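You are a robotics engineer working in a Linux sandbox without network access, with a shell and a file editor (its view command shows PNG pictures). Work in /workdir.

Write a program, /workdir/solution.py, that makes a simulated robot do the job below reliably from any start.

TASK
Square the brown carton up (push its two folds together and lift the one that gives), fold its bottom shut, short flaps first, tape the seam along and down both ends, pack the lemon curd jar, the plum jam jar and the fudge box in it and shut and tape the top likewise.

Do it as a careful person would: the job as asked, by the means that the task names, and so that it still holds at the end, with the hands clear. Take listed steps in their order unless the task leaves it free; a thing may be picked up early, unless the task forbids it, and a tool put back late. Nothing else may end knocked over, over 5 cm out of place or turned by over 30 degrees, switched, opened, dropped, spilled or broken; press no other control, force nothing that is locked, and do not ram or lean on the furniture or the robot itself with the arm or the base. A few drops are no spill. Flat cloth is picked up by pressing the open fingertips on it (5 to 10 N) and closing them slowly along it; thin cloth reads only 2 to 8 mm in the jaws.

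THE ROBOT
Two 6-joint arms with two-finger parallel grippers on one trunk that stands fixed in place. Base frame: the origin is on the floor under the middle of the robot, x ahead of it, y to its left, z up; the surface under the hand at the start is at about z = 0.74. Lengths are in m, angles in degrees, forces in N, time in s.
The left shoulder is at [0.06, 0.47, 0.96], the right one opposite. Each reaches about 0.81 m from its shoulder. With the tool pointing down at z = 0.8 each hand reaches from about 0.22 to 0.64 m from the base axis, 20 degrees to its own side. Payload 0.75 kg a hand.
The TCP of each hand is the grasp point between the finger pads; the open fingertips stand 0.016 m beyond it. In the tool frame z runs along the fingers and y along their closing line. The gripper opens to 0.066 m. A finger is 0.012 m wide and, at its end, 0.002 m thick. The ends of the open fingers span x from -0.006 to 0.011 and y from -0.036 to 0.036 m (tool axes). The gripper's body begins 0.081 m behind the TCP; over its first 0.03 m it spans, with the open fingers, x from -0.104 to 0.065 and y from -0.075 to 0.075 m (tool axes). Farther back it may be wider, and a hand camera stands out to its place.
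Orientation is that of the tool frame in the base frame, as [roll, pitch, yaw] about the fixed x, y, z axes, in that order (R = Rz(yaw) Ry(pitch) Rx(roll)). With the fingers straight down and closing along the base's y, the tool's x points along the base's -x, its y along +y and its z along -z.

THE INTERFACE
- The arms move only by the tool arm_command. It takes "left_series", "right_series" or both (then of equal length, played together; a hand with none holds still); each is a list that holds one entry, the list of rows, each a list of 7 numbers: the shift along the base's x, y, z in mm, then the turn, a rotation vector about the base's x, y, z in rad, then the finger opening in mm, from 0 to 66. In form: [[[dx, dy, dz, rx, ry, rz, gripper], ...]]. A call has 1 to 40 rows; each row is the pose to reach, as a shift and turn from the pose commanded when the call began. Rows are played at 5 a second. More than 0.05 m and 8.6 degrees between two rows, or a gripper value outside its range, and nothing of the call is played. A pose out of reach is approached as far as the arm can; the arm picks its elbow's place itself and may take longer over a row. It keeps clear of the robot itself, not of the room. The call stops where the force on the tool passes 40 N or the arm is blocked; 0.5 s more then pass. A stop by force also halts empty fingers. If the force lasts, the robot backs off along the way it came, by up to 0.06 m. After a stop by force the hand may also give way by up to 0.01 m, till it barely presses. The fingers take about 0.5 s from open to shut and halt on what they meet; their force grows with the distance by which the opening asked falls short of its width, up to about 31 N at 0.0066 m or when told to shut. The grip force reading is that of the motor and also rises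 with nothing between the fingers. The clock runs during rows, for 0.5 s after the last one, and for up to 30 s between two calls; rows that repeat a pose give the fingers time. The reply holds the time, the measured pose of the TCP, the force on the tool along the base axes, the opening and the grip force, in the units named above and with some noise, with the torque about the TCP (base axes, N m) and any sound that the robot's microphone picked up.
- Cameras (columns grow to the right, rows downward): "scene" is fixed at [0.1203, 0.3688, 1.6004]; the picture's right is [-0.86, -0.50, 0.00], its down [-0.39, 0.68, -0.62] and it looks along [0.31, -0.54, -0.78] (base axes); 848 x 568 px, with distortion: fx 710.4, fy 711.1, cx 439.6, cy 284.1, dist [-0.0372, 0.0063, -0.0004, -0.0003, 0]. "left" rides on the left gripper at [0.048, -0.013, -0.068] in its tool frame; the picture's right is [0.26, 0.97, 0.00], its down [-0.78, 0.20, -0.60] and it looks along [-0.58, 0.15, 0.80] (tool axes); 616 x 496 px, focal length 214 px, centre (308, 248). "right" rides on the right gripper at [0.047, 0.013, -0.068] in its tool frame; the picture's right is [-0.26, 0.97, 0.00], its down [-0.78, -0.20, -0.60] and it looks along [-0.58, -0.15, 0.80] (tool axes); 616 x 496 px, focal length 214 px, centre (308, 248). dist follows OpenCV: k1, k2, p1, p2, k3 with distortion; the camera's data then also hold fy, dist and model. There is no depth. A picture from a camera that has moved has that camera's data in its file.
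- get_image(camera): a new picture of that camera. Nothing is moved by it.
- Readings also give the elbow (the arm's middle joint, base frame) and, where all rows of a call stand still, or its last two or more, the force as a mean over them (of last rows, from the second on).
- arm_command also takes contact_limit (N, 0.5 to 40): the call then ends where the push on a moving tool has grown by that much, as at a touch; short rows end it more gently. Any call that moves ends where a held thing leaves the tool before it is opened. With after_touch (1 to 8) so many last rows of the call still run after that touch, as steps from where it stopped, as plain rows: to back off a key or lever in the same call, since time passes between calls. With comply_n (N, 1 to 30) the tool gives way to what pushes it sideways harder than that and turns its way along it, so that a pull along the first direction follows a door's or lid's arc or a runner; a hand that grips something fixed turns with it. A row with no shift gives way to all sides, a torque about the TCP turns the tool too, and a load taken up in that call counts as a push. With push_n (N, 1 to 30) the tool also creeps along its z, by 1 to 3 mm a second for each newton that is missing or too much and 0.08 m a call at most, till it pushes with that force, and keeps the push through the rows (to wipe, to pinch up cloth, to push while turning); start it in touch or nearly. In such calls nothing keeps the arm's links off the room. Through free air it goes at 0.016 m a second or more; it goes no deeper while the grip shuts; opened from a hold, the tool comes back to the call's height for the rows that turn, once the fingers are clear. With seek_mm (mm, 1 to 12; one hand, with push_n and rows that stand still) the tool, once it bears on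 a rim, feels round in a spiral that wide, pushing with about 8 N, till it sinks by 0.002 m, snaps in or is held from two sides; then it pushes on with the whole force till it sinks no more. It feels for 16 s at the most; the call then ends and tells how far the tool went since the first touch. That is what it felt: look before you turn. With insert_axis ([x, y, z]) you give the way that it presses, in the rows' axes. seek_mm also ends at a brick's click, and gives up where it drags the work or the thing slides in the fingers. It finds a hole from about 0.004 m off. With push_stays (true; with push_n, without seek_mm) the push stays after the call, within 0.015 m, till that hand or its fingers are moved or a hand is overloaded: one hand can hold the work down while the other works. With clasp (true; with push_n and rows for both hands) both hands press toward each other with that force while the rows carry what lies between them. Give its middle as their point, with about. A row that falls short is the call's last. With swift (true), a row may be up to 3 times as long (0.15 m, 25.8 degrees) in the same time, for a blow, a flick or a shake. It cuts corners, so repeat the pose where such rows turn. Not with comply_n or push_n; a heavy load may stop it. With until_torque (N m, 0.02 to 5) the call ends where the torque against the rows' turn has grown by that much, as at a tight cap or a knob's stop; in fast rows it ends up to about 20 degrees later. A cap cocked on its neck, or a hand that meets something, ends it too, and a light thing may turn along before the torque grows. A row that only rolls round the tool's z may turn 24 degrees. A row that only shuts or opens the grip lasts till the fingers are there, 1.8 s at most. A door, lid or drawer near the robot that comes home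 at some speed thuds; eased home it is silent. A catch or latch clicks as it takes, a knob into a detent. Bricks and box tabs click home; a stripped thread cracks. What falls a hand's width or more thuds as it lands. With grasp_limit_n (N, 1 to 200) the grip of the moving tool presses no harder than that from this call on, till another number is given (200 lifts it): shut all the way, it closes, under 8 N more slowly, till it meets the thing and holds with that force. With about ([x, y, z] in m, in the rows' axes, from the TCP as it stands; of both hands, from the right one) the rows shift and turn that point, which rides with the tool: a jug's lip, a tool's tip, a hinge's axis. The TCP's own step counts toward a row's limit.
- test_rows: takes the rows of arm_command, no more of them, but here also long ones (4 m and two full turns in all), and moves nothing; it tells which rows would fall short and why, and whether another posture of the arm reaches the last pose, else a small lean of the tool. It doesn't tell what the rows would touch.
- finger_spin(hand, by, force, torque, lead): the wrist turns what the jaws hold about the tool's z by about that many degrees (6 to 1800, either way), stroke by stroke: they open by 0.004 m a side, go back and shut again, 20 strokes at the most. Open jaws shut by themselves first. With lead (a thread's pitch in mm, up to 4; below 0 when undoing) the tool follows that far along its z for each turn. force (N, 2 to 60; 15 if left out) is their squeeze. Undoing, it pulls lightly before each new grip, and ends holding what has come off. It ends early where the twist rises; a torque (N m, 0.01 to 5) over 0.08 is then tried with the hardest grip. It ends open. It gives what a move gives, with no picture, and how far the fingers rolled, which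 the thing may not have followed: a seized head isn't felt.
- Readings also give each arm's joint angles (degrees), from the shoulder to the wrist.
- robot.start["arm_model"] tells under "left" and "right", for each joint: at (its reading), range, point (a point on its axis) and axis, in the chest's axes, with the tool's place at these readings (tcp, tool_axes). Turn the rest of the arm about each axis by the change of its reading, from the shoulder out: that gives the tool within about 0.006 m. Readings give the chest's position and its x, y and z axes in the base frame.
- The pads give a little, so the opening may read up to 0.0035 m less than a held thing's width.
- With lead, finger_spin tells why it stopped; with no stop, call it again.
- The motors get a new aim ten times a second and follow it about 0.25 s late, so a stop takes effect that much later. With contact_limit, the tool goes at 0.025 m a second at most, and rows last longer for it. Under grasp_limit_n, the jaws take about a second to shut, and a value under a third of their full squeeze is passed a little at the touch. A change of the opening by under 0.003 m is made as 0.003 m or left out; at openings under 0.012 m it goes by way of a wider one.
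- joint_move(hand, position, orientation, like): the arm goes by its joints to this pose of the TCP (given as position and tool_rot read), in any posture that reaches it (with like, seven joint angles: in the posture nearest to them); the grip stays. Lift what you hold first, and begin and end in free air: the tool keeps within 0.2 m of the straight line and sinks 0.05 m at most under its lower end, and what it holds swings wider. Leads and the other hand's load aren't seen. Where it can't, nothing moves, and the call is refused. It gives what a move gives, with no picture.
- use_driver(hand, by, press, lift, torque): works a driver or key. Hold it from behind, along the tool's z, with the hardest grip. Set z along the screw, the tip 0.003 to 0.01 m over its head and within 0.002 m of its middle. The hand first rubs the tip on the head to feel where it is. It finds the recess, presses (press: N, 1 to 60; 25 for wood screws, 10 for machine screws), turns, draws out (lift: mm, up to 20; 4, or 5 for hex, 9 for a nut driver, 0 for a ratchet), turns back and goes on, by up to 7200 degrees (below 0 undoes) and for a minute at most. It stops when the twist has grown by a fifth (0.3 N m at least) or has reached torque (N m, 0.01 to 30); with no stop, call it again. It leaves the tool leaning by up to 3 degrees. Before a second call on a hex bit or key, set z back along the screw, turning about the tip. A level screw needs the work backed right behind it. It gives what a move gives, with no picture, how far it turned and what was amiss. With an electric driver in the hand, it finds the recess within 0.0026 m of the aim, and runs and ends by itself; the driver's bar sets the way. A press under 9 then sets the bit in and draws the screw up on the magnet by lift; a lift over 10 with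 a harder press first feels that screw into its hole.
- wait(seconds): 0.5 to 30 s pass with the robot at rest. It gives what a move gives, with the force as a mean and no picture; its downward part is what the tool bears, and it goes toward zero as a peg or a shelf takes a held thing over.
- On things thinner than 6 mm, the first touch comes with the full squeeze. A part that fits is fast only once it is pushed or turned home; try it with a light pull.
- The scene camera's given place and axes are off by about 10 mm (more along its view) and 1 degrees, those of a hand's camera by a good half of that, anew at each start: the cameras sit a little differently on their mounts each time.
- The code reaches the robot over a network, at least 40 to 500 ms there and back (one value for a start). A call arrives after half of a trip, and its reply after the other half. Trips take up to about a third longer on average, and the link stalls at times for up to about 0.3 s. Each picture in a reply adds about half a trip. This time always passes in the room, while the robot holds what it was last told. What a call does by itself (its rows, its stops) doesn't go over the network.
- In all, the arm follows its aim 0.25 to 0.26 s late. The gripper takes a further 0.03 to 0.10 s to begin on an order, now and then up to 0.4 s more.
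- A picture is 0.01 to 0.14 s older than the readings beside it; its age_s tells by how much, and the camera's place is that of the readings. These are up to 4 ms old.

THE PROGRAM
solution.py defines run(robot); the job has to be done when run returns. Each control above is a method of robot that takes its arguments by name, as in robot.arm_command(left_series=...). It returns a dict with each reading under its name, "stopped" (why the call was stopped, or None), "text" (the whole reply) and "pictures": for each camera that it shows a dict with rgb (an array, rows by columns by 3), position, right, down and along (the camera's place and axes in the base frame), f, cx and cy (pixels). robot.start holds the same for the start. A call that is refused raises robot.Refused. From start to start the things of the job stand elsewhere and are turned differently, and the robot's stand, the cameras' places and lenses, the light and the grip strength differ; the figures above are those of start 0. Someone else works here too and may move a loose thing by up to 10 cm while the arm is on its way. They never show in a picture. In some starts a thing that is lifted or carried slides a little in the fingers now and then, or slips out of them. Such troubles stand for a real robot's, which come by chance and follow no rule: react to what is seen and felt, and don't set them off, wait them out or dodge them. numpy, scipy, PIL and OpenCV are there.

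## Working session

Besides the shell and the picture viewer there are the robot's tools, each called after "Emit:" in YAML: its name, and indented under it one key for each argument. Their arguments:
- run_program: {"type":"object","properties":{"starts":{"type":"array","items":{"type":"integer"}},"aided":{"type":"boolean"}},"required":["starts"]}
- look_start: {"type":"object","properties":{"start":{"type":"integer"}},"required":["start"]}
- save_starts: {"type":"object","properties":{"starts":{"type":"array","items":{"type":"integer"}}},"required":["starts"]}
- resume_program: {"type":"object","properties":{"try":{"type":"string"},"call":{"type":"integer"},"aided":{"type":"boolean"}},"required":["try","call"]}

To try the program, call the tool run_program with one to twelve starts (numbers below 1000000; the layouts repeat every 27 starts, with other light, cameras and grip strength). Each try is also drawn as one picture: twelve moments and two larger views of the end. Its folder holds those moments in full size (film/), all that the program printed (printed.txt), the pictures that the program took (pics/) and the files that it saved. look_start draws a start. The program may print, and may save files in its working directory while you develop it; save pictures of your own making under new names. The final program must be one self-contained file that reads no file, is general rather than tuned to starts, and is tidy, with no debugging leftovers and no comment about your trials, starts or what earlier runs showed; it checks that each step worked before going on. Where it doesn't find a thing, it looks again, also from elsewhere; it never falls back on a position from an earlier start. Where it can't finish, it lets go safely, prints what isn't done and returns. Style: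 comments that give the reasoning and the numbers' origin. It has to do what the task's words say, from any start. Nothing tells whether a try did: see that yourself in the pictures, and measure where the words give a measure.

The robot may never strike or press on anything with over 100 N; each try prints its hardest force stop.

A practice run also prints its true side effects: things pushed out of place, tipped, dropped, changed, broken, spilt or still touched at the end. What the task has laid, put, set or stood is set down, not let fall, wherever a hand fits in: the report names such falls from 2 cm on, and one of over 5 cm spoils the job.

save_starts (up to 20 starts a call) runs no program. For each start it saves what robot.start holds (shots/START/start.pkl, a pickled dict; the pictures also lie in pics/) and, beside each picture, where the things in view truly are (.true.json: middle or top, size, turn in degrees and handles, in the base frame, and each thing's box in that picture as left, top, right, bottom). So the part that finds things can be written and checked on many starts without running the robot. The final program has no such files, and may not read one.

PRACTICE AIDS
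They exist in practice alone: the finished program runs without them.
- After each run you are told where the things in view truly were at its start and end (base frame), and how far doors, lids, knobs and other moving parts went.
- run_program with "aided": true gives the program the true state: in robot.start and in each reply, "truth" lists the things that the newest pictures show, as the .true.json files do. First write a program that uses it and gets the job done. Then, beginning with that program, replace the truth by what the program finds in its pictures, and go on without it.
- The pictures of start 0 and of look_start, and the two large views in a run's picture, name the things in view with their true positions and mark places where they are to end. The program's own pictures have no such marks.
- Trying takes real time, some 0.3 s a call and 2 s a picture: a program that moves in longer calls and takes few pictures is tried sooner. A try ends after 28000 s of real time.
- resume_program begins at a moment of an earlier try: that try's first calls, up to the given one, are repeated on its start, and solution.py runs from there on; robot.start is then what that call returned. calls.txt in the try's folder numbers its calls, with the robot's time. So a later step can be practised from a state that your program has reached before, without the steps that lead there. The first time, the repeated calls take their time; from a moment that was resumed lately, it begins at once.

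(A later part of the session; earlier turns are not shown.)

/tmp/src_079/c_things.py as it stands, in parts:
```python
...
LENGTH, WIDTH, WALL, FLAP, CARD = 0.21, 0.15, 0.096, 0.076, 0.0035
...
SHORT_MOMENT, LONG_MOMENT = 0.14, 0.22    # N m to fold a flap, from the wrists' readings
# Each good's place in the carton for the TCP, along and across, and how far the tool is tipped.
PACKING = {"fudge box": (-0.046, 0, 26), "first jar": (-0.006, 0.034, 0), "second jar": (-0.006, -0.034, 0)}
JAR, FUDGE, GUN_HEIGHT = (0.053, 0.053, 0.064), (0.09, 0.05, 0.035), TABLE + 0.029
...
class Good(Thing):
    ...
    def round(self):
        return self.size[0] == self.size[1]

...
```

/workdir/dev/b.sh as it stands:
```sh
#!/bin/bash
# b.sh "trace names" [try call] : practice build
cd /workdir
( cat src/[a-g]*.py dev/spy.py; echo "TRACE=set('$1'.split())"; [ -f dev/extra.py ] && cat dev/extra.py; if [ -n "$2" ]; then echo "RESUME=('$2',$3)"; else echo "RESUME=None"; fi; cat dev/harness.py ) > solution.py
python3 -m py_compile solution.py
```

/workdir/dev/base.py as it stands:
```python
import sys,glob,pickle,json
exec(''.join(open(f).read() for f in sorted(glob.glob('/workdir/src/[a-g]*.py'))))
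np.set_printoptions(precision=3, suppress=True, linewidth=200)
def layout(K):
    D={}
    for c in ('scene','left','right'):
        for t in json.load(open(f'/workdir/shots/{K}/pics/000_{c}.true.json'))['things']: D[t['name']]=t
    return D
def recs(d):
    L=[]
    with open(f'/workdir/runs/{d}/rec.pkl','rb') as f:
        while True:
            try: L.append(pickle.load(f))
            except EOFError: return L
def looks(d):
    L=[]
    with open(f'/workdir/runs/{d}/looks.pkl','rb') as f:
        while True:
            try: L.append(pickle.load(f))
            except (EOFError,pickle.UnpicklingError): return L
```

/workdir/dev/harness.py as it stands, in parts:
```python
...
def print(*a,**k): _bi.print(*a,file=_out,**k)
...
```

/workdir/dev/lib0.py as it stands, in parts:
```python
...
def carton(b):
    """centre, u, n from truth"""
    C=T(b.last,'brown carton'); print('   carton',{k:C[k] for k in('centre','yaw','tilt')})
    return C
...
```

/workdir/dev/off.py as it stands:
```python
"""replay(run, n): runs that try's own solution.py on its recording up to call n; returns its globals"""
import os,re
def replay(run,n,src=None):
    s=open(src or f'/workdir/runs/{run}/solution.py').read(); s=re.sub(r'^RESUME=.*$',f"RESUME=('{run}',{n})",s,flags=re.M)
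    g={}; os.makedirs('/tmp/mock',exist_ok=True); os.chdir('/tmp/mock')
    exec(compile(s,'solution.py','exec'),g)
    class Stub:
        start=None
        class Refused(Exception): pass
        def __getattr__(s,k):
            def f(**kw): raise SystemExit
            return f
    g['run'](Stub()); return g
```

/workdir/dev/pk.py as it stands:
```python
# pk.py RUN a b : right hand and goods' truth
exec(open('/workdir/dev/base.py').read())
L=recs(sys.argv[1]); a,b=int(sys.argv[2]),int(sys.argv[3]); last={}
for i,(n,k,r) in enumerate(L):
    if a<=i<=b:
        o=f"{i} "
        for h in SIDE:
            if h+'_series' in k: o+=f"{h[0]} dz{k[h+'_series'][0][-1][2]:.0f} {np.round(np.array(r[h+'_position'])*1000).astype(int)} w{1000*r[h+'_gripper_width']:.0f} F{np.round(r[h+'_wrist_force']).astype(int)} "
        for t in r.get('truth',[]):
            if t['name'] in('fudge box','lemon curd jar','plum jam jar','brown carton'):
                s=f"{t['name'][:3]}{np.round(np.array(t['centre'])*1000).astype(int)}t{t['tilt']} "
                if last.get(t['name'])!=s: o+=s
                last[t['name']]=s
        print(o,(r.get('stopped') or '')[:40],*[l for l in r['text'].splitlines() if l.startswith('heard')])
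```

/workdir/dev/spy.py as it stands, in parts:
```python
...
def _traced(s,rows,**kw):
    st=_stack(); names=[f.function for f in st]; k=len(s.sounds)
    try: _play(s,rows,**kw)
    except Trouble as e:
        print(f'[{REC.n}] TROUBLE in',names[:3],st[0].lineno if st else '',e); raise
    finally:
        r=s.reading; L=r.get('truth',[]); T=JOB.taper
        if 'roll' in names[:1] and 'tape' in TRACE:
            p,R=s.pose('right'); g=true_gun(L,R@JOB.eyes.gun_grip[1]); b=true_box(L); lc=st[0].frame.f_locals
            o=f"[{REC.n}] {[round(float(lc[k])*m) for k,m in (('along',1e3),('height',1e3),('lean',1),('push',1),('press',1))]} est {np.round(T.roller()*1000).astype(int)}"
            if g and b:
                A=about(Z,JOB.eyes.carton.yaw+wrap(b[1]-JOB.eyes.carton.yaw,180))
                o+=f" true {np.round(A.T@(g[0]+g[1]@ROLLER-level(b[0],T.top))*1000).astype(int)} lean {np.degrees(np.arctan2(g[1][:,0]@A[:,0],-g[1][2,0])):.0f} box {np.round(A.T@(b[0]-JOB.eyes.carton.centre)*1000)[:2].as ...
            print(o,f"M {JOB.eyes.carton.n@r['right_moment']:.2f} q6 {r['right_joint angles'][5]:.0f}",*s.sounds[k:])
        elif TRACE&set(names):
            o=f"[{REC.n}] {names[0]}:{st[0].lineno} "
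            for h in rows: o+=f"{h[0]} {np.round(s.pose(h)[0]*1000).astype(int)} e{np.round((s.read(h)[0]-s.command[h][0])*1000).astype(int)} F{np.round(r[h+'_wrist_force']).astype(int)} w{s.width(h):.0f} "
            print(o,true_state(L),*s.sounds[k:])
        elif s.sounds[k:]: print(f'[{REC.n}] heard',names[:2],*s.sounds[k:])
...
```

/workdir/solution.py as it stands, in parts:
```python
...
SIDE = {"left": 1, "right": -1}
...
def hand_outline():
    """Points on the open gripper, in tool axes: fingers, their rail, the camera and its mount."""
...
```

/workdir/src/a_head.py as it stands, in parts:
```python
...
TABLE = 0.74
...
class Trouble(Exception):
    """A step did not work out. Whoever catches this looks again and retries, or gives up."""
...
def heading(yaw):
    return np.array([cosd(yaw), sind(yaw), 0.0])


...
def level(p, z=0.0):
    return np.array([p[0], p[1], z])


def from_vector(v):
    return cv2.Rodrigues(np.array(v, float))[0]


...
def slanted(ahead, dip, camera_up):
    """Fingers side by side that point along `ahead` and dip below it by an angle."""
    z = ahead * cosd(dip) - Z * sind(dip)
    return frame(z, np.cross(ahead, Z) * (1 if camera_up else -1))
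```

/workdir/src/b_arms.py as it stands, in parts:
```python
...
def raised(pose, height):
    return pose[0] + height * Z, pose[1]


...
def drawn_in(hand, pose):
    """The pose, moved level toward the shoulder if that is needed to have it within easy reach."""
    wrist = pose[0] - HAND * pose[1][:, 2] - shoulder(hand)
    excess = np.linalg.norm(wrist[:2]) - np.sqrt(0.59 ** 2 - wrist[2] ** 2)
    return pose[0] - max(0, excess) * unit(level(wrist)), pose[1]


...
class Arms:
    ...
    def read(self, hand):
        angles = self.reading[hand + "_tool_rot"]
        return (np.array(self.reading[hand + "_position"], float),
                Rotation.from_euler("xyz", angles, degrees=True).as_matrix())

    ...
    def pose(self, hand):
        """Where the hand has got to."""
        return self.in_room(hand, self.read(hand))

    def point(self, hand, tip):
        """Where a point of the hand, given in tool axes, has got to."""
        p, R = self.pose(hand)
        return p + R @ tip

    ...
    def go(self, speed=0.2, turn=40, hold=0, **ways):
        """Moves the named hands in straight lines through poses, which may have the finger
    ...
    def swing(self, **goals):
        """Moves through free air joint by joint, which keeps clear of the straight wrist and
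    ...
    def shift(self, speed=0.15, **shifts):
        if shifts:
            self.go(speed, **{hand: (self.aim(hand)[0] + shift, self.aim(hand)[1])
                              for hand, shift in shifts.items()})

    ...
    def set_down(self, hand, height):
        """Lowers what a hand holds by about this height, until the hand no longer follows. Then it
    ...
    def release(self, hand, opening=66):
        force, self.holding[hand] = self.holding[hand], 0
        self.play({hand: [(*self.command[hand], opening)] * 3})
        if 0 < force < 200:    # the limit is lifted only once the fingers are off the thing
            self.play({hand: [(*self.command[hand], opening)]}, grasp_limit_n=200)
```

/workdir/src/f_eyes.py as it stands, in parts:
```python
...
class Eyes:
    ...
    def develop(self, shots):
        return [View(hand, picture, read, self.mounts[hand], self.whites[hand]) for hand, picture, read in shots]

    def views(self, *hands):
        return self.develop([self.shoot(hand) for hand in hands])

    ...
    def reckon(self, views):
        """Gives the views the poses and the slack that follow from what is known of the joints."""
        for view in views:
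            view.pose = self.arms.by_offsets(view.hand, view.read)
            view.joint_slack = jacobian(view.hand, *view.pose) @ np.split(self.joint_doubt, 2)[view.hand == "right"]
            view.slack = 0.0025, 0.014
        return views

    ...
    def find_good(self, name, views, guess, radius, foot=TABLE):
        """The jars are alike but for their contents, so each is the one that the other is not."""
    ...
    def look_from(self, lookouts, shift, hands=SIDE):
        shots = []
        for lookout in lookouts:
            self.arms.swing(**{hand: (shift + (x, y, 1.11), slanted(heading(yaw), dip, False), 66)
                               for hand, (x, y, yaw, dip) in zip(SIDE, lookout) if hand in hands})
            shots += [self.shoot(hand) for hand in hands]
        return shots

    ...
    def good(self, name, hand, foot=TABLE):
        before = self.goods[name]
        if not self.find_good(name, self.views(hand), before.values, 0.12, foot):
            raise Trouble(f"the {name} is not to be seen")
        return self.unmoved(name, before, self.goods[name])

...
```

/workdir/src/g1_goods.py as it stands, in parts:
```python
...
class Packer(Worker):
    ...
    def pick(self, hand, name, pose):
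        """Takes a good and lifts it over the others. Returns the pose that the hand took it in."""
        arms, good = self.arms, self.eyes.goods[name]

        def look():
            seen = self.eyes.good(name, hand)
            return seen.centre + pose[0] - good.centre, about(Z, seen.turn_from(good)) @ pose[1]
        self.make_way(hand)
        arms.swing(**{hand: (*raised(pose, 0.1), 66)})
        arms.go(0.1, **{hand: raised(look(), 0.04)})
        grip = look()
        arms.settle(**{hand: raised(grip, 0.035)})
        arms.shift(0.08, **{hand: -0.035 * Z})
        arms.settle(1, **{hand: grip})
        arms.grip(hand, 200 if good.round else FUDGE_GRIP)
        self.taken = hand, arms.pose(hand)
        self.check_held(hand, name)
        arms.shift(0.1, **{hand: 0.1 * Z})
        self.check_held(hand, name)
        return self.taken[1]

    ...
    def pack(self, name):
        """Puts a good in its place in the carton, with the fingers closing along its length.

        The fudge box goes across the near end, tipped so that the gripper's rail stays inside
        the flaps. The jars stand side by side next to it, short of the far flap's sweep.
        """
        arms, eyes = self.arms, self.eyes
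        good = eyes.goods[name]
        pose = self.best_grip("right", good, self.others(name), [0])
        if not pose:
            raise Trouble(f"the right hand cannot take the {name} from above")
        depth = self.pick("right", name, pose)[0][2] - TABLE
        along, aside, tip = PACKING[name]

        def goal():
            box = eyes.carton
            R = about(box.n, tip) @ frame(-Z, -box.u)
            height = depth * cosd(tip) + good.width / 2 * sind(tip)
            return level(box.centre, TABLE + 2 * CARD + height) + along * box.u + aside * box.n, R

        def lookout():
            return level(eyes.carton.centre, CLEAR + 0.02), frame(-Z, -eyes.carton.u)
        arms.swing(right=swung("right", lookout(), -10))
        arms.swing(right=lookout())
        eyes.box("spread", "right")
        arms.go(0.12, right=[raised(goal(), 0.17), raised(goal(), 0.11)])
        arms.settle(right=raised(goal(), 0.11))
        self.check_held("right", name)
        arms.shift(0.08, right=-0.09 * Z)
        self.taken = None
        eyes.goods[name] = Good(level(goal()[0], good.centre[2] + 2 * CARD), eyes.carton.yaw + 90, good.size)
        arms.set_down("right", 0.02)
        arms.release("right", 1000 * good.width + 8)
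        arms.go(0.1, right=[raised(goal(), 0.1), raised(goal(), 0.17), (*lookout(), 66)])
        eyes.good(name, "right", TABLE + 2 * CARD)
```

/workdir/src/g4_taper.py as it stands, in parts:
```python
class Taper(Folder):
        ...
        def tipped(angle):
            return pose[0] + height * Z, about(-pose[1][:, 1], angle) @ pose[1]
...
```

View /tmp/m.png

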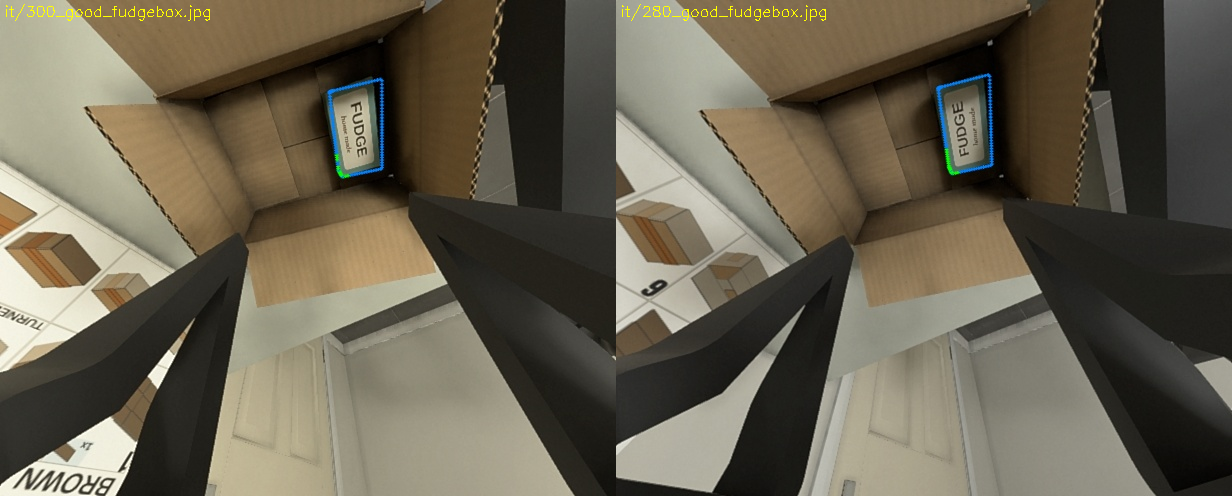

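```bash
cd /workdir && python3 - <<'EOF'
import re
def sub(f,a,b):
    s=open(f).read(); assert s.count(a)==1,(f,a,s.count(a)); open(f,'w').write(s.replace(a,b))
sub('src/f_eyes.py','''        before = self.goods[name]
        if not self.find_good(name, self.views(hand), before.values, 0.12, foot):''','''        before, (view,) = self.goods[name], self.views(hand)
        if foot > TABLE:    # the carton's floor lies in shade
            view.light *= 4
        if not self.find_good(name, [view], before.values, 0.12, foot):''')
sub('src/f_eyes.py','''            self.arms.swing(**{hand: (shift + (x, y, 1.11), slanted(heading(yaw), dip, False), 66)
''','''            self.arms.swing(**{hand: (*drawn_in(hand, (shift + (x, y, 1.11), slanted(heading(yaw), dip, False))), 66)
''')
sub('src/g1_goods.py','''        arms.go(0.1, **{hand: raised(look(), 0.04)})
        grip = look()
''','''        grip = look()
        arms.go(0.1, **{hand: raised(grip, 0.04)})
        # Seen from less than 0.05 m above, a lid mirrors the room and loses its colour.
        if arms.point(hand, self.eyes.mounts[hand][0])[2] > good.top + 0.05:
            grip = look()
''')
sub('src/g1_goods.py','''        The fudge box goes across the near end, tipped so that the gripper's rail stays inside
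        the flaps. The jars stand side by side next to it, short of the far flap's sweep.
''','''        The fudge box goes across the near end, tipped so that the gripper's rail stays inside
        the flaps. The jars come down well clear of it, and are then slid up to it, out of the
        far flap's sweep.
''')
sub('src/g1_goods.py','''        along, aside, tip = PACKING[name]
''','''        along, aside, tip, slide = PACKING[name]
''')
sub('src/g1_goods.py','''        arms.shift(0.08, right=-0.09 * Z)
        self.taken = None
        eyes.goods[name] = Good(level(goal()[0], good.centre[2] + 2 * CARD), eyes.carton.yaw + 90, good.size)
        arms.set_down("right", 0.02)
        arms.release("right", 1000 * good.width + 8)
        arms.go(0.1, right=[raised(goal(), 0.1), raised(goal(), 0.17), (*lookout(), 66)])
''','''        arms.shift(0.08, right=-0.07 * Z)
        arms.set_down("right", 0.04)
        if arms.pose("right")[0][2] > goal()[0][2] + 0.015:
            raise Trouble(f"the {name} does not come down to the carton's floor")
        if slide:
            arms.shift(0.05, right=0.008 * Z - slide * eyes.carton.u)
            arms.set_down("right", 0.006)
        self.taken, there = None, arms.pose("right")
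        eyes.goods[name] = Good(level(there[0], good.centre[2] + 2 * CARD), eyes.carton.yaw + 90, good.size)
        arms.release("right", 1000 * good.width + 8)
        arms.go(0.1, right=[raised(there, 0.1), raised(there, 0.17), (*lookout(), 66)])
''')
sub('src/c_things.py','''# Each good's place in the carton for the TCP, along and across, and how far the tool is tipped.
PACKING = {"fudge box": (-0.046, 0, 26), "first jar": (-0.006, 0.034, 0), "second jar": (-0.006, -0.034, 0)}''','''# For each good: where the TCP sets it down in the carton, along and across, how far the tool is
# tipped, and how far it is then slid toward the near end.
PACKING = {"fudge box": (-0.046, 0, 26, 0),
           "first jar": (0.014, 0.034, 0, 0.026), "second jar": (0.014, -0.034, 0, 0.026)}''')
EOF
cat > /tmp/a2.py <<'EOF'
import sys; sys.path.insert(0,'/workdir/dev')
from off import replay
import numpy as np,cv2
for run,n in (('080_start11',300),('080_start4',280),('080_start0',324)):
    g=replay(run,n-1); E=g['JOB'].eyes; A=g['JOB'].arms
    L=g['_load']('/workdir/runs/'+run); r=g['_unpack'](L[n][2]); name='fudge box' if n!=324 else 'first jar'
    for k in (1,2,4,8):
        v=E.reckon(E.develop([('right',r['pictures']['right'],A.read('right'))]))[0]; v.light*=k
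        f=g['_match'](lambda x:g['fudge_shape' if n!=324 else 'jar_shape'](x,0.747),E.goods[name].values,[0.03,0.03,20],[v])
        print(run,k,f and (f.values,round(f.score,2),f.tally))
EOF
python3 /tmp/a2.py
```

```text
080_start11 1 None
080_start11 2 (array([ 0.329, -0.063, 70.911]), np.float64(0.89), array([[82, 82]]))
080_start11 4 (array([ 0.331, -0.063, 71.253]), np.float64(0.9), array([[106, 108]]))
080_start11 8 (array([ 0.331, -0.063, 71.192]), np.float64(0.9), array([[107, 109]]))
080_start4 1 (array([ 0.328, -0.063, 68.138]), np.float64(0.68), array([[21, 21]]))
080_start4 2 (array([ 0.329, -0.064, 70.119]), np.float64(0.89), array([[81, 81]]))
080_start4 4 (array([ 0.33 , -0.065, 70.405]), np.float64(0.91), array([[97, 97]]))
080_start4 8 (array([ 0.33 , -0.065, 70.587]), np.float64(0.91), array([[99, 99]]))
080_start0 1 (array([ 0.386, -0.043, 68.954]), np.float64(0.82), array([[46, 46]]))
080_start0 2 (array([ 0.386, -0.043, 68.954]), np.float64(0.84), array([[53, 53]]))
080_start0 4 (array([ 0.386, -0.043, 68.954]), np.float64(0.84), array([[55, 55]]))
080_start0 8 (array([ 0.386, -0.043, 68.954]), np.float64(0.84), array([[55, 55]]))
```

```bash
cd /workdir && sed -i "s/and 'tape' in TRACE/and 'rolls' in TRACE/" dev/spy.py && cat > dev/s.sh <<'EOF'
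#!/bin/bash
# s.sh RUNPREFIX : short summary of each start
for d in /workdir/runs/$1_start*; do echo "== $(basename $d)"; grep -a "STRIP\|^Trouble\|^Once\|TROUBLE\|NO \|^END\|Not done\|Error\|thud\|not seen" $d/out.txt | grep -av "^Trouble: stopped" | sed -e "s/ {'left': array.*//" -e 's/(the readings.*//' | cut -c1-170 | head -${2:-14}; done
EOF
python3 dev/dry.py 0 4 25 2>&1 | tail -4 | cut -c1-300; bash dev/b.sh "rolls"
```

```text
  File "<string>", line 1094, in pick
KeyError: 'right'

25 17; 
```

Emit:
run_program:
  starts: [4,0,25,7]
  aided: true

```text
start 4: the program ran to its end; ended at 662 s after 429 calls; force stops 0; side effects: none; picture: runs/081_start4/film.png
truly, at the start (base frame, m): brown carton middle [0.341, -0.131, 0.742], turned -44.0 degrees; lemon curd jar middle [0.315, 0.182, 0.772], turned -136.0 degrees; brown carton inside top [0.312, -0.161, 0.818], turned -44.0 degrees; plum jam jar middle [0.387, 0.087, 0.772], turned 77.0 degrees; fudge box middle [0.463, 0.229, 0.757], turned 36.0 degrees; brown carton left wall middle [0.319, -0.11, 0.748], turned to 2.0 degrees (shut 90.0, open 0.0); brown carton left bottom flap middle [0.262, -0.169, 0.748], turned to 0.0 degrees (shut 90.0, open 0.0); brown carton left top flap middle [0.377, -0.051, 0.748], turned to 0.0 degrees (shut 90.0, open 0.0); brown carton front bottom flap middle [0.281, -0.193, 0.742], turned to 0.0 degrees (shut 90.0, open 0.0); brown carton front top flap middle [0.401, -0.069, 0.742], turned to 0.0 degrees (shut 90.0, open 0.0); brown carton back wall middle [0.449, -0.235, 0.751], turned to 178.0 degrees (shut 90.0, open 0.0); brown carton back bottom flap middle [0.389, -0.297, 0.751], turned to 0.0 degrees (shut 90.0, open 0.0);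 brown carton back top flap middle [0.509, -0.173, 0.751], turned to 0.0 degrees (shut 90.0, open 0.0); red tape gun middle [0.422, -0.47, 0.769], turned 20.0 degrees
truly, at the end (base frame, m): brown carton middle [0.349, -0.164, 0.79], turned 156.0 degrees; red tape gun middle [0.423, -0.468, 0.769], turned 20.0 degrees; brown carton front top flap middle [0.365, -0.129, 0.838], turned to 90.3 degrees (shut 90.0, open 0.0); brown carton left top flap middle [0.44, -0.121, 0.832], turned to 93.9 degrees (shut 90.0, open 0.0); brown carton right top flap middle [0.315, -0.063, 0.834], turned to 90.0 degrees (shut 90.0, open 0.0); brown carton back top flap middle [0.39, -0.055, 0.838], turned to 90.3 degrees (shut 90.0, open 0.0); brown carton right wall middle [0.28, -0.049, 0.79], turned to 87.5 degrees (shut 90.0, open 0.0)
truly, parts that move: brown carton left wall turns from 90 (shut) to 0 (open) degrees: 2 at the start, 2 to 135 on the way, 87.5 at the end; brown carton left bottom flap turns from 90 (shut) to 0 (open) degrees: 0 at the start, 0 to 168.8 on the way, 89.7 at the end; brown carton left top flap turns from 90 (shut) to 0 (open) degrees: 0 at the start, 0 to 168.6 on the way, 93.9 at the end; brown carton front bottom flap turns from 90 (shut) to 0 (open) degrees: 0 at the start, -2.1 to 90.4 on the way, 90 at the end; brown carton front top flap turns from 90 (shut) to 0 (open) degrees: 0 at the start, -67.5 to 90.4 on the way, 90.3 at the end; brown carton back wall turns from 90 (shut) to 0 (open) degrees: 178 at the start, 45 to 178 on the way, 92.5 at the end; brown carton back bottom flap turns from 90 (shut) to 0 (open) degrees: 0 at the start, 0 to 90.4 on the way, 90 at the end; brown carton back top flap turns from 90 (shut) to 0 (open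) degrees: 0 at the start, -57 to 90.4 on the way, 90.3 at the end

start 0: the program ran to its end; ended at 735 s after 460 calls; force stops 0; side effects: none; picture: runs/081_start0/film.png
truly, at the start (base frame, m): brown carton middle [0.396, -0.131, 0.742], turned -110.0 degrees; lemon curd jar middle [0.314, 0.042, 0.772], turned 162.0 degrees; brown carton inside top [0.356, -0.117, 0.818], turned -110.0 degrees; plum jam jar middle [0.558, 0.129, 0.772], turned -64.0 degrees; fudge box middle [0.434, 0.211, 0.757], turned -163.0 degrees; brown carton left bottom flap middle [0.329, -0.075, 0.748], turned to 0.0 degrees (shut 90.0, open 0.0); brown carton left wall middle [0.406, -0.103, 0.748], turned to 2.0 degrees (shut 90.0, open 0.0); brown carton front bottom flap middle [0.315, -0.102, 0.742], turned to 0.0 degrees (shut 90.0, open 0.0); brown carton back bottom flap middle [0.264, -0.243, 0.751], turned to 0.0 degrees (shut 90.0, open 0.0); brown carton back wall middle [0.345, -0.272, 0.751], turned to 178.0 degrees (shut 90.0, open 0.0); brown carton left top flap middle [0.484, -0.131, 0.748], turned to 0.0 degrees (shut 90.0, open 0.0); brown carton front top flap middle [0.477, -0.16, 0.742], turned to 0.0 degrees (shut 90.0, open 0.0); brown carton back top flap middle [0.426, -0.301, 0.751], turned to 0.0 degrees (shut 90.0, open 0.0)
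truly, at the end (base frame, m): brown carton middle [0.341, -0.159, 0.79], turned 156.0 degrees; brown carton front top flap middle [0.356, -0.125, 0.838], turned to 90.3 degrees (shut 90.0, open 0.0); red tape gun middle [0.502, -0.515, 0.769], turned -22.0 degrees; brown carton left top flap middle [0.431, -0.117, 0.828], turned to 98.7 degrees (shut 90.0, open 0.0); brown carton right top flap middle [0.306, -0.059, 0.834], turned to 90.0 degrees (shut 90.0, open 0.0); brown carton left wall middle [0.467, -0.13, 0.79], turned to 87.4 degrees (shut 90.0, open 0.0); brown carton back top flap middle [0.381, -0.051, 0.838], turned to 90.3 degrees (shut 90.0, open 0.0)
truly, parts that move: brown carton left bottom flap turns from 90 (shut) to 0 (open) degrees: 0 at the start, 0 to 168.4 on the way, 89.7 at the end; brown carton left wall turns from 90 (shut) to 0 (open) degrees: 2 at the start, 2 to 135 on the way, 87.4 at the end; brown carton front bottom flap turns from 90 (shut) to 0 (open) degrees: 0 at the start, -2.3 to 90.4 on the way, 90 at the end; brown carton back bottom flap turns from 90 (shut) to 0 (open) degrees: 0 at the start, 0 to 90.4 on the way, 90 at the end; brown carton back wall turns from 90 (shut) to 0 (open) degrees: 178 at the start, 45 to 178 on the way, 92.6 at the end; brown carton left top flap turns from 90 (shut) to 0 (open) degrees: 0 at the start, 0 to 169.2 on the way, 98.7 at the end; brown carton front top flap turns from 90 (shut) to 0 (open) degrees: 0 at the start, -67.1 to 90.4 on the way, 90.3 at the end; brown carton back top flap turns from 90 (shut) to 0 (open) degrees: 0 at the start, -60.9 to 90.4 on the way, 90.3 at the end

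start 25: the program ran to its end; ended at 821 s after 439 calls; force stops 0; side effects: none; picture: runs/081_start25/film.png
truly, at the start (base frame, m): brown carton middle [0.414, -0.262, 0.742], turned -43.0 degrees; lemon curd jar middle [0.465, 0.028, 0.772], turned 92.0 degrees; brown carton inside top [0.385, -0.293, 0.818], turned -43.0 degrees; plum jam jar middle [0.629, -0.045, 0.772], turned -136.0 degrees; fudge box middle [0.38, 0.051, 0.757], turned -110.0 degrees; brown carton left bottom flap middle [0.336, -0.303, 0.748], turned to 0.0 degrees (shut 90.0, open 0.0); brown carton front bottom flap middle [0.355, -0.326, 0.742], turned to 0.0 degrees (shut 90.0, open 0.0); brown carton left wall middle [0.392, -0.242, 0.748], turned to 2.0 degrees (shut 90.0, open 0.0); brown carton back bottom flap middle [0.466, -0.427, 0.751], turned to 0.0 degrees (shut 90.0, open 0.0); brown carton left top flap middle [0.448, -0.181, 0.748], turned to 0.0 degrees (shut 90.0, open 0.0); brown carton back wall middle [0.524, -0.364, 0.751], turned to 178.0 degrees (shut 90.0, open 0.0); brown carton front top flap middle [0.472, -0.199, 0.742], turned to 0.0 degrees (shut 90.0, open 0.0); brown carton back top flap middle [0.583, -0.3, 0.751], turned to 0.0 degrees (shut 90.0, open 0.0); red tape gun middle [0.437, -0.631, 0.769], turned 30.0 degrees
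truly, at the end (base frame, m): brown carton middle [0.334, -0.158, 0.79], turned 155.0 degrees; brown carton front top flap middle [0.351, -0.123, 0.838], turned to 90.3 degrees (shut 90.0, open 0.0); red tape gun middle [0.441, -0.622, 0.769], turned 30.0 degrees; brown carton left top flap middle [0.426, -0.118, 0.83], turned to 95.5 degrees (shut 90.0, open 0.0); brown carton left wall middle [0.461, -0.132, 0.79], turned to 87.4 degrees (shut 90.0, open 0.0); brown carton right top flap middle [0.303, -0.056, 0.834], turned to 90.0 degrees (shut 90.0, open 0.0); brown carton back top flap middle [0.378, -0.05, 0.838], turned to 90.3 degrees (shut 90.0, open 0.0)
truly, parts that move: brown carton left bottom flap turns from 90 (shut) to 0 (open) degrees: 0 at the start, 0 to 167.1 on the way, 89.7 at the end; brown carton front bottom flap turns from 90 (shut) to 0 (open) degrees: 0 at the start, -3.2 to 90.4 on the way, 90 at the end; brown carton left wall turns from 90 (shut) to 0 (open) degrees: 2 at the start, 2 to 135 on the way, 87.4 at the end; brown carton back bottom flap turns from 90 (shut) to 0 (open) degrees: 0 at the start, 0 to 90.4 on the way, 90 at the end; brown carton left top flap turns from 90 (shut) to 0 (open) degrees: 0 at the start, 0 to 168.2 on the way, 95.5 at the end; brown carton back wall turns from 90 (shut) to 0 (open) degrees: 178 at the start, 45 to 178 on the way, 92.6 at the end; brown carton front top flap turns from 90 (shut) to 0 (open) degrees: 0 at the start, -66.7 to 90.4 on the way, 90.3 at the end; brown carton back top flap turns from 90 (shut) to 0 (open) degrees: 0 at the start, -58.4 to 90.4 on the way, 90.3 at the end

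start 7: the program ran to its end; ended at 721 s after 445 calls; force stops 0; side effects: none; picture: runs/081_start7/film.png
truly, at the start (base frame, m): brown carton middle [0.416, -0.055, 0.742], turned -90.0 degrees; lemon curd jar middle [0.281, 0.205, 0.772], turned 79.0 degrees; brown carton inside top [0.374, -0.055, 0.818], turned -90.0 degrees; plum jam jar middle [0.365, 0.097, 0.772], turned 18.0 degrees; fudge box middle [0.46, 0.26, 0.757], turned -24.0 degrees; brown carton left bottom flap middle [0.334, -0.025, 0.748], turned to 0.0 degrees (shut 90.0, open 0.0); brown carton front bottom flap middle [0.33, -0.055, 0.742], turned to 0.0 degrees (shut 90.0, open 0.0); brown carton back bottom flap middle [0.33, -0.205, 0.751], turned to 0.0 degrees (shut 90.0, open 0.0); brown carton left wall middle [0.416, -0.025, 0.748], turned to 2.0 degrees (shut 90.0, open 0.0); brown carton back wall middle [0.416, -0.205, 0.751], turned to 178.0 degrees (shut 90.0, open 0.0); brown carton left top flap middle [0.498, -0.025, 0.748], turned to 0.0 degrees (shut 90.0, open 0.0); brown carton front top flap middle [0.502, -0.055, 0.742], turned to 0.0 degrees (shut 90.0, open 0.0); brown carton back top flap middle [0.502, -0.205, 0.751], turned to 0.0 degrees (shut 90.0, open 0.0)
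truly, at the end (base frame, m): brown carton middle [0.356, -0.161, 0.79], turned 158.0 degrees; red tape gun middle [0.445, -0.453, 0.769], turned 11.0 degrees; brown carton front top flap middle [0.37, -0.125, 0.838], turned to 90.3 degrees (shut 90.0, open 0.0); brown carton right top flap middle [0.318, -0.061, 0.834], turned to 90.0 degrees (shut 90.0, open 0.0); brown carton back top flap middle [0.393, -0.051, 0.838], turned to 90.3 degrees (shut 90.0, open 0.0); brown carton right wall middle [0.282, -0.048, 0.79], turned to 87.5 degrees (shut 90.0, open 0.0)
truly, parts that move: brown carton left bottom flap turns from 90 (shut) to 0 (open) degrees: 0 at the start, 0 to 169.7 on the way, 89.7 at the end; brown carton front bottom flap turns from 90 (shut) to 0 (open) degrees: 0 at the start, -1.8 to 90.5 on the way, 90 at the end; brown carton back bottom flap turns from 90 (shut) to 0 (open) degrees: 0 at the start, 0 to 90.4 on the way, 90 at the end; brown carton left wall turns from 90 (shut) to 0 (open) degrees: 2 at the start, 2 to 135 on the way, 87.5 at the end; brown carton back wall turns from 90 (shut) to 0 (open) degrees: 178 at the start, 45 to 178 on the way, 92.5 at the end; brown carton left top flap turns from 90 (shut) to 0 (open) degrees: 0 at the start, 0 to 169.5 on the way, 94.8 at the end; brown carton front top flap turns from 90 (shut) to 0 (open) degrees: 0 at the start, -64.3 to 90.4 on the way, 90.3 at the end; brown carton back top flap turns from 90 (shut) to 0 (open) degrees: 0 at the start, -57.2 to 90.3 on the way, 90.3 at the end
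```

```bash
cd /workdir && bash dev/s.sh 081
```

```text
== 081_start0
[251] STRIP near ..7##### #########99888777666 887785.. far
[402] NO roller  l s0.60 u1 [ 5 -6  7  0  0  0] 
[457] STRIP near 77889### #######9999887777666 787889## far
END {'bottom': True, 'top': True} 735.1
== 081_start25
[31] NO good first jar r s0.00 u0 [0.479 0.048 0.   ] d[-150   93] 0 tilt 0 z 0.772
Trouble: the first jar is not to be seen
[42] NO good first jar lrlrlr s0.00 u0 [0.479 0.048 0.   ] d[-150   93] 0 tilt 0 z 0.772
[229] STRIP near ..6##### ###########999999887 9999951. far
[436] STRIP near 8999#### ##########9989887777 99999### far
END {'bottom': True, 'top': True} 820.4
== 081_start4
[221] STRIP near ..6##### ########999888776666 988886.. far
[426] STRIP near 67779### #######9998877776666 88899### far
END {'bottom': True, 'top': True} 662.3
== 081_start7
[229] STRIP near ..5##### ##########9988777766 888775.. far
[442] STRIP near 67779### #########99988777666 77899### far
END {'bottom': True, 'top': True} 721.1
```

```bash
cd /workdir && sed -n 1,22p runs/081_start25/out.txt | cut -c1-130; python3 dev/pk.py 081_start25 22 32 | cut -c1-170
```

```text
[6] look carton flat lrlrlr s0.86 u14 [  0.466  -0.296 -41.432] d[-3 17] 1.6 ang [2 0 0 0 0] | lw=2 C[0.414, -0.262, 0.742] y-43 t
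[6] look gun  lrlrlr s0.85 u56 [ 0.441 -0.601 30.765] d[ 4 30] 1 tilt 0 z 0.769
[6] look good fudge box lrlrlr s0.97 u11 [ 0.389  0.072 70.126] d[ 9 21] 0 tilt 0 z 0.757
[6] look good first jar lrlrlr s0.95 u10 [0.479 0.048 0.   ] d[14 20] 0 tilt 0 z 0.772
[6] look good second jar lrlrlr s0.95 u7 [ 0.655 -0.027  0.   ] d[26 18] 0 tilt 0 z 0.772
[9] look good fudge box r s0.89 u0 [ 0.381  0.061 69.101] d[ 1 10] -1 tilt 0 z 0.757
[11] look good fudge box r s0.92 u1 [ 0.382  0.06  69.082] d[2 9] -1 tilt 0 z 0.757
[29] look good fudge box r s0.89 u4 [  0.362  -0.906 -41.398] d[ 1 -1] -1 tilt 0 z 0.757
[31] NO good first jar r s0.00 u0 [0.479 0.048 0.   ] d[-150   93] 0 tilt 0 z 0.772
Trouble: the first jar is not to be seen
[42] look carton flat lrlrlr s0.97 u10 [  0.471  -0.301 -42.404] 
[42] look gun  lrlrlr s0.95 u8 [ 0.439 -0.616 30.33 ] d[ 2 15] 0 tilt 0 z 0.769
[42] look good fudge box lrlrlr s0.97 u3 [  0.364  -0.904 -40.4  ] d[3 1] -0 tilt 0 z 0.757
[42] NO good first jar lrlrlr s0.00 u0 [0.479 0.048 0.   ] d[-150   93] 0 tilt 0 z 0.772
[42] look good second jar lrlrlr s0.86 u4 [ 0.65  -0.043  0.   ] d[21  2] 0 tilt 0 z 0.772
[42] look good first jar lrlrlr s0.85 u6 [ 0.686 -0.288  0.   ] d[12  7] 0 tilt 0 z 0.772
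[45] look good first jar r s0.84 u1 [ 0.679 -0.289  0.   ] d[5 6] 0 tilt 0 z 0.772
[47] look good first jar r s0.83 u0 [ 0.681 -0.292  0.   ] d[7 3] 0 tilt 0 z 0.772
[62] look good first jar r s0.82 u0 [  0.472  -0.818 -60.   ] d[ 4 -4] 0 tilt 0 z 0.772
[64] look good second jar r s0.83 u0 [ 0.634 -0.039  0.   ] d[5 6] 0 tilt 0 z 0.772
[80] look good second jar r s0.75 u1 [  0.361  -0.817 -15.   ] d[2 1] 0 tilt 0 z 0.772
[82] look carton flat r s0.94 u1 [  0.466  -0.31  -44.32 ] d[-1  5] -0.3 ang [2 0 0 0 0] | C[0.413, -0.263, 0.742] y-44 t0 lw=2 
22 r dz-6 [ 380 -907  772] w48 F[-4  6 12] lem[ 674 -295  772]t0 plu[629 -45 772]t0 fud[ 361 -905  757]t0  
23 r dz-6 [ 381 -908  767] w48 F[-4  6 11]  
24 r dz-6 [ 381 -908  762] w48 F[-4  7 15] fud[ 361 -905  758]t0  
25 r dz10 [ 381 -907  762] w48 F[ 2 -3  2]  
26 r dz0 [ 376 -910  763] w66 F[ 1 -2  1] fud[ 361 -905  757]t0  
27 r dz0 [ 376 -910  763] w66 F[ 1 -2  1]  
28 r dz100 [ 371 -906  844] w66 F[ 1 -2 -5]  
29  
30 r dz35 [471  52 892] w66 F[ -9 -12  -1]  
31  
32 r dz35 [462  35 912] w66 F[ 9 13 -1]  
```

View /workdir/runs/081_start0/film.png

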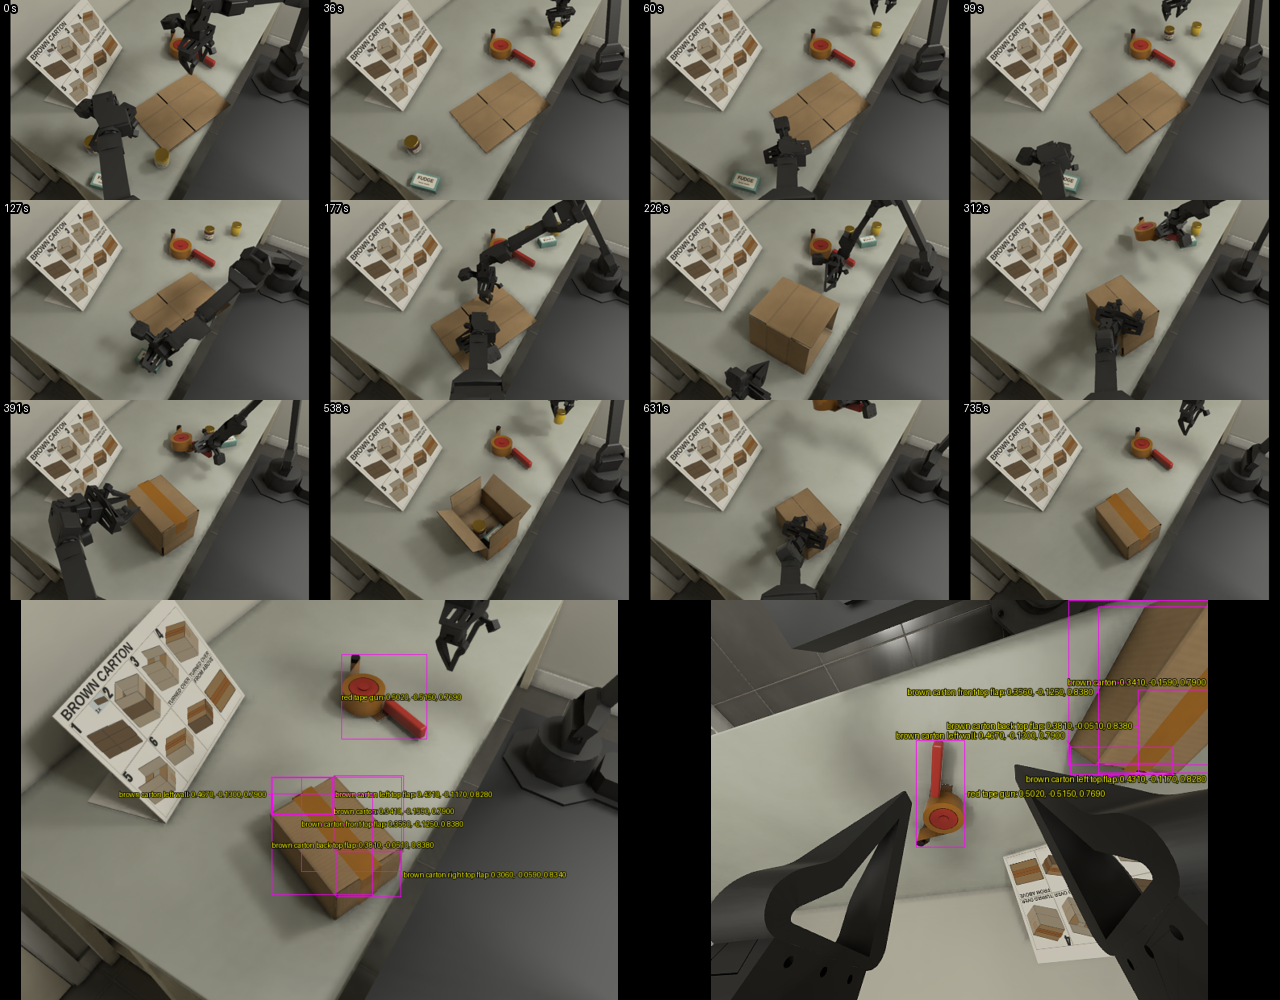

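```bash
cd /workdir && python3 dev/pk.py 081_start25 13 21 | cut -c1-170; python3 - <<'EOF'
exec(open('/workdir/dev/base.py').read())
L=recs('081_start25')
for i in range(15,21):
    n,k,r=L[i]
    if 'right_series' in k and len(k['right_series'][0])>15:
        p0=np.array(L[i-1][2]['right_position']); R0=Rotation.from_euler('xyz',L[i-1][2]['right_tool_rot'],degrees=True).as_matrix()
        for row in np.array(k['right_series'][0])[::3]:
            p,R=p0+row[:3]/1000,from_vector(row[3:6])@R0; P=p+hand_outline()@R.T; j=P[:,2].argmin()
            print(i,p,'tilt',round(np.degrees(np.arccos(-R[2,2]))),'lowest',P[j],j, 'mount',P[-6:,2].min().round(3))
EOF
```

```text
13 r dz-35 [372  67 775] w66 F[-4 -5 15] lem[424 -17 774]t5 plu[629 -45 772]t0 fud[380  51 757]t0  
14 r dz-15 [372  73 774] w66 F[ 2  8 19] lem[425 -14 776]t11  
15 r dz0 [373  73 773] w48 F[ 0  4 19] lem[422 -12 777]t15 fud[377  52 757]t0  
16 r dz100 [371  46 816] w48 F[ 0  0 -6] lem[421 -26 772]t0 fud[370  25 801]t4  
17 r dz31 [ 372 -905  858] w48 F[ 6 -9 -4] lem[ 674 -295  772]t0 fud[ 358 -903  834]t6  
18 r dz-80 [ 375 -903  794] w48 F[ 1 -2  2] fud[ 360 -903  770]t7  
19 r dz-1 [ 375 -903  789] w48 F[-5  7  1] fud[ 360 -903  764]t7  
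20 r dz-16 [ 377 -904  779] w48 F[-5  8 10] fud[ 361 -904  757]t0  
21 r dz-6 [ 379 -906  776] w48 F[-6  6 13] fud[ 362 -905  757]t0  
17 [0.402 0.02  0.818] tilt 21 lowest [0.368 0.028 0.797] 5 mount 0.941
17 [ 0.489 -0.062  0.821] tilt 22 lowest [ 0.457 -0.047  0.8  ] 5 mount 0.945
17 [ 0.557 -0.158  0.825] tilt 22 lowest [ 0.529 -0.138  0.804] 5 mount 0.949
17 [ 0.604 -0.266  0.828] tilt 22 lowest [ 0.58  -0.24   0.807] 5 mount 0.953
17 [ 0.629 -0.379  0.832] tilt 23 lowest [ 0.61 -0.35  0.81] 5 mount 0.956
17 [ 0.63  -0.493  0.835] tilt 23 lowest [ 0.617 -0.461  0.813] 5 mount 0.96
17 [ 0.609 -0.604  0.838] tilt 23 lowest [ 0.602 -0.57   0.816] 5 mount 0.963
17 [ 0.566 -0.708  0.841] tilt 24 lowest [ 0.566 -0.673  0.819] 5 mount 0.966
17 [ 0.505 -0.799  0.843] tilt 24 lowest [ 0.511 -0.765  0.821] 5 mount 0.969
17 [ 0.427 -0.875  0.846] tilt 24 lowest [ 0.44  -0.843  0.824] 5 mount 0.972
```

```bash
cd /workdir && python3 dev/pk.py 081_start25 5 12 | cut -c1-170; python3 dev/pk.py 080_start25 8 17 | cut -c1-170;  python3 - <<'EOF'
exec(open('/workdir/dev/base.py').read())
for run in ('080','081'):
    L=recs(run+'_start25'); print(L[10][2]['right_tool_rot'],L[10][2]['right_joint angles'])
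L=recs('081_start25')
ims=[cv2.imdecode(L[i][2]['pictures']['right']['rgb'],1)[:,:,::-1] for i in (9,11)]
cv2.imwrite('/tmp/m.png',np.hstack(ims))
EOF
```

```text
5 lem[465  28 772]t0 plu[629 -45 772]t0 fud[380  51 757]t0  
6  
7 l dz-75 [ 296  416 1042] w66 F[5 0 2]  
8 r dz-253 [380  67 853] w66 F[ -5 -10   2] lem[446   6 772]t0  
9 lem[423 -20 772]t0  
10 r dz-59 [375  58 800] w66 F[2 2 3]  
11  
12 r dz-6 [374  60 793] w66 F[0 2 2]  
8 r dz-252 [385  68 854] w66 F[ -5 -10   2] lem[465  28 772]t0 plu[629 -45 772]t0 fud[380  51 757]t0  
9  
10 r dz-59 [374  59 799] w66 F[0 3 3]  
11  
12 r dz-4 [374  61 795] w66 F[1 2 3]  
13 r dz-35 [373  60 762] w66 F[1 3 2]  
14 r dz0 [372  59 758] w47 F[1 1 3] fud[379  51 758]t0  
15 r dz100 [373  53 832] w47 F[ 1  1 -6] fud[377  46 832]t2  
16 r dz-2 [ 357 -899  842] w47 F[ 6 -9 -5] fud[ 354 -904  834]t3  
17 r dz-80 [ 361 -898  779] w47 F[ 1 -1  2] fud[ 357 -905  771]t2  
[-175.2, 22.5, -105.0] [58.8, 49.3, 0.0, 66.0, 2.2, 41.9, -16.6]
[-175.4, 22.7, -105.1] [58.6, 49.0, 0.0, 66.2, 2.7, 41.8, -17.1]
```

View /tmp/m.png

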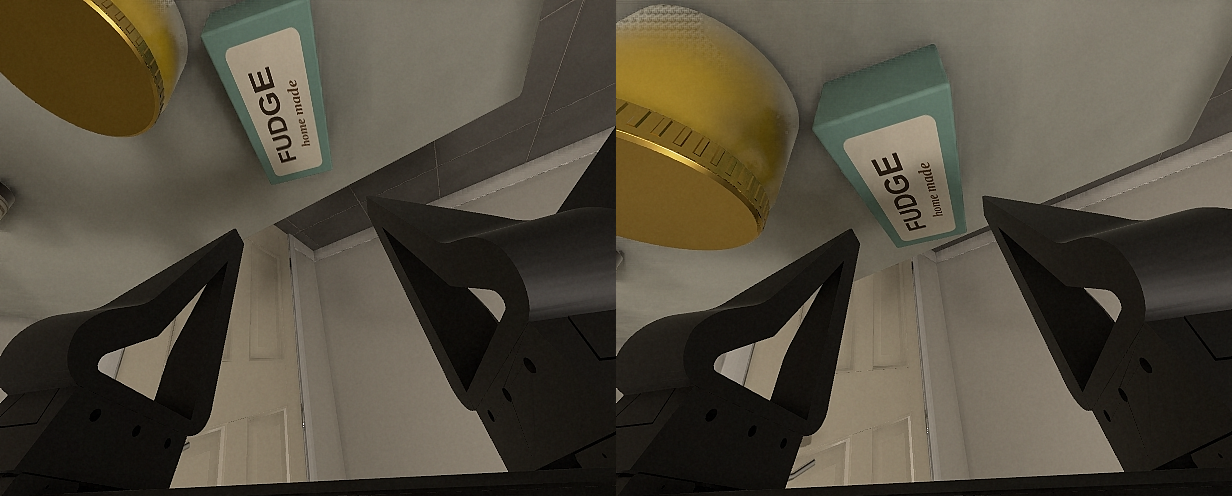

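```bash
cd /workdir && cat > dev/mv.py <<'EOF'
# first displacement of each loose thing, with the hands' distance then
exec(open('/workdir/dev/base.py').read())
import os
for d in sorted(sum((glob.glob(f'/workdir/runs/{a}*') for a in sys.argv[1:]),[])):
    if not os.path.exists(d+'/rec.pkl') or 'RESUME=None' not in open(d+'/solution.py').read(): continue
    first={}; done=set(); near={}; o=''
    for i,(n,k,r) in enumerate(recs(os.path.basename(d))):
        for t in r.get('truth',[]):
            nm=t['name']
            if nm not in('fudge box','lemon curd jar','plum jam jar','brown carton','red tape gun') or nm in done: continue
            c=np.array(t['centre']); first.setdefault(nm,c)
            if 'left_position' in r: near[nm]=min(near.get(nm,9),*(np.linalg.norm(np.array(r[h+'_position'])-first[nm]) for h in SIDE))
            if np.linalg.norm(c-first[nm])>0.015:
                done.add(nm)
                if near.get(nm,9)>(0.04 if nm[0] not in 'rb' else 0.07) and c[2]<first[nm][2]+0.005 and not(nm[0]=='b' and 'left_position' in r and min(r[h+'_position'][2] for h in SIDE)<0.79): o+=f'{nm[:5]} at {i} by {np.linalg.norm(c-first[nm]):.3f} hand {near.get(nm,9):.3f}; '
    print(os.path.basename(d),o,end=' | ')
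EOF
timeout 560 python3 dev/mv.py 06 07 08
```

```text
069_start0  | 069_start11  | 069_start3 plum  at 49 by 0.061 hand 0.056;  | 069_start4 brown at 102 by 0.113 hand 0.284;  | 070_start0  | 070_start11  | 070_start4 brown at 102 by 0.141 hand 0.284;  | 070_start7  | 072_start0  | 072_start11  | 072_start4  | 072_start8  | 073_start0  | 073_start11  | 073_start4  | 073_start8 fudge at 41 by 0.058 hand 0.103;  | 074_start0 plum  at 27 by 0.098 hand 0.056;  | 074_start11  | 074_start25  | 074_start4  | 080_start0  | 080_start11  | 080_start25  | 080_start4  | 081_start0  | 081_start25 lemon at 8 by 0.029 hand 0.124;  | 081_start4  | 081_start7  | 
```

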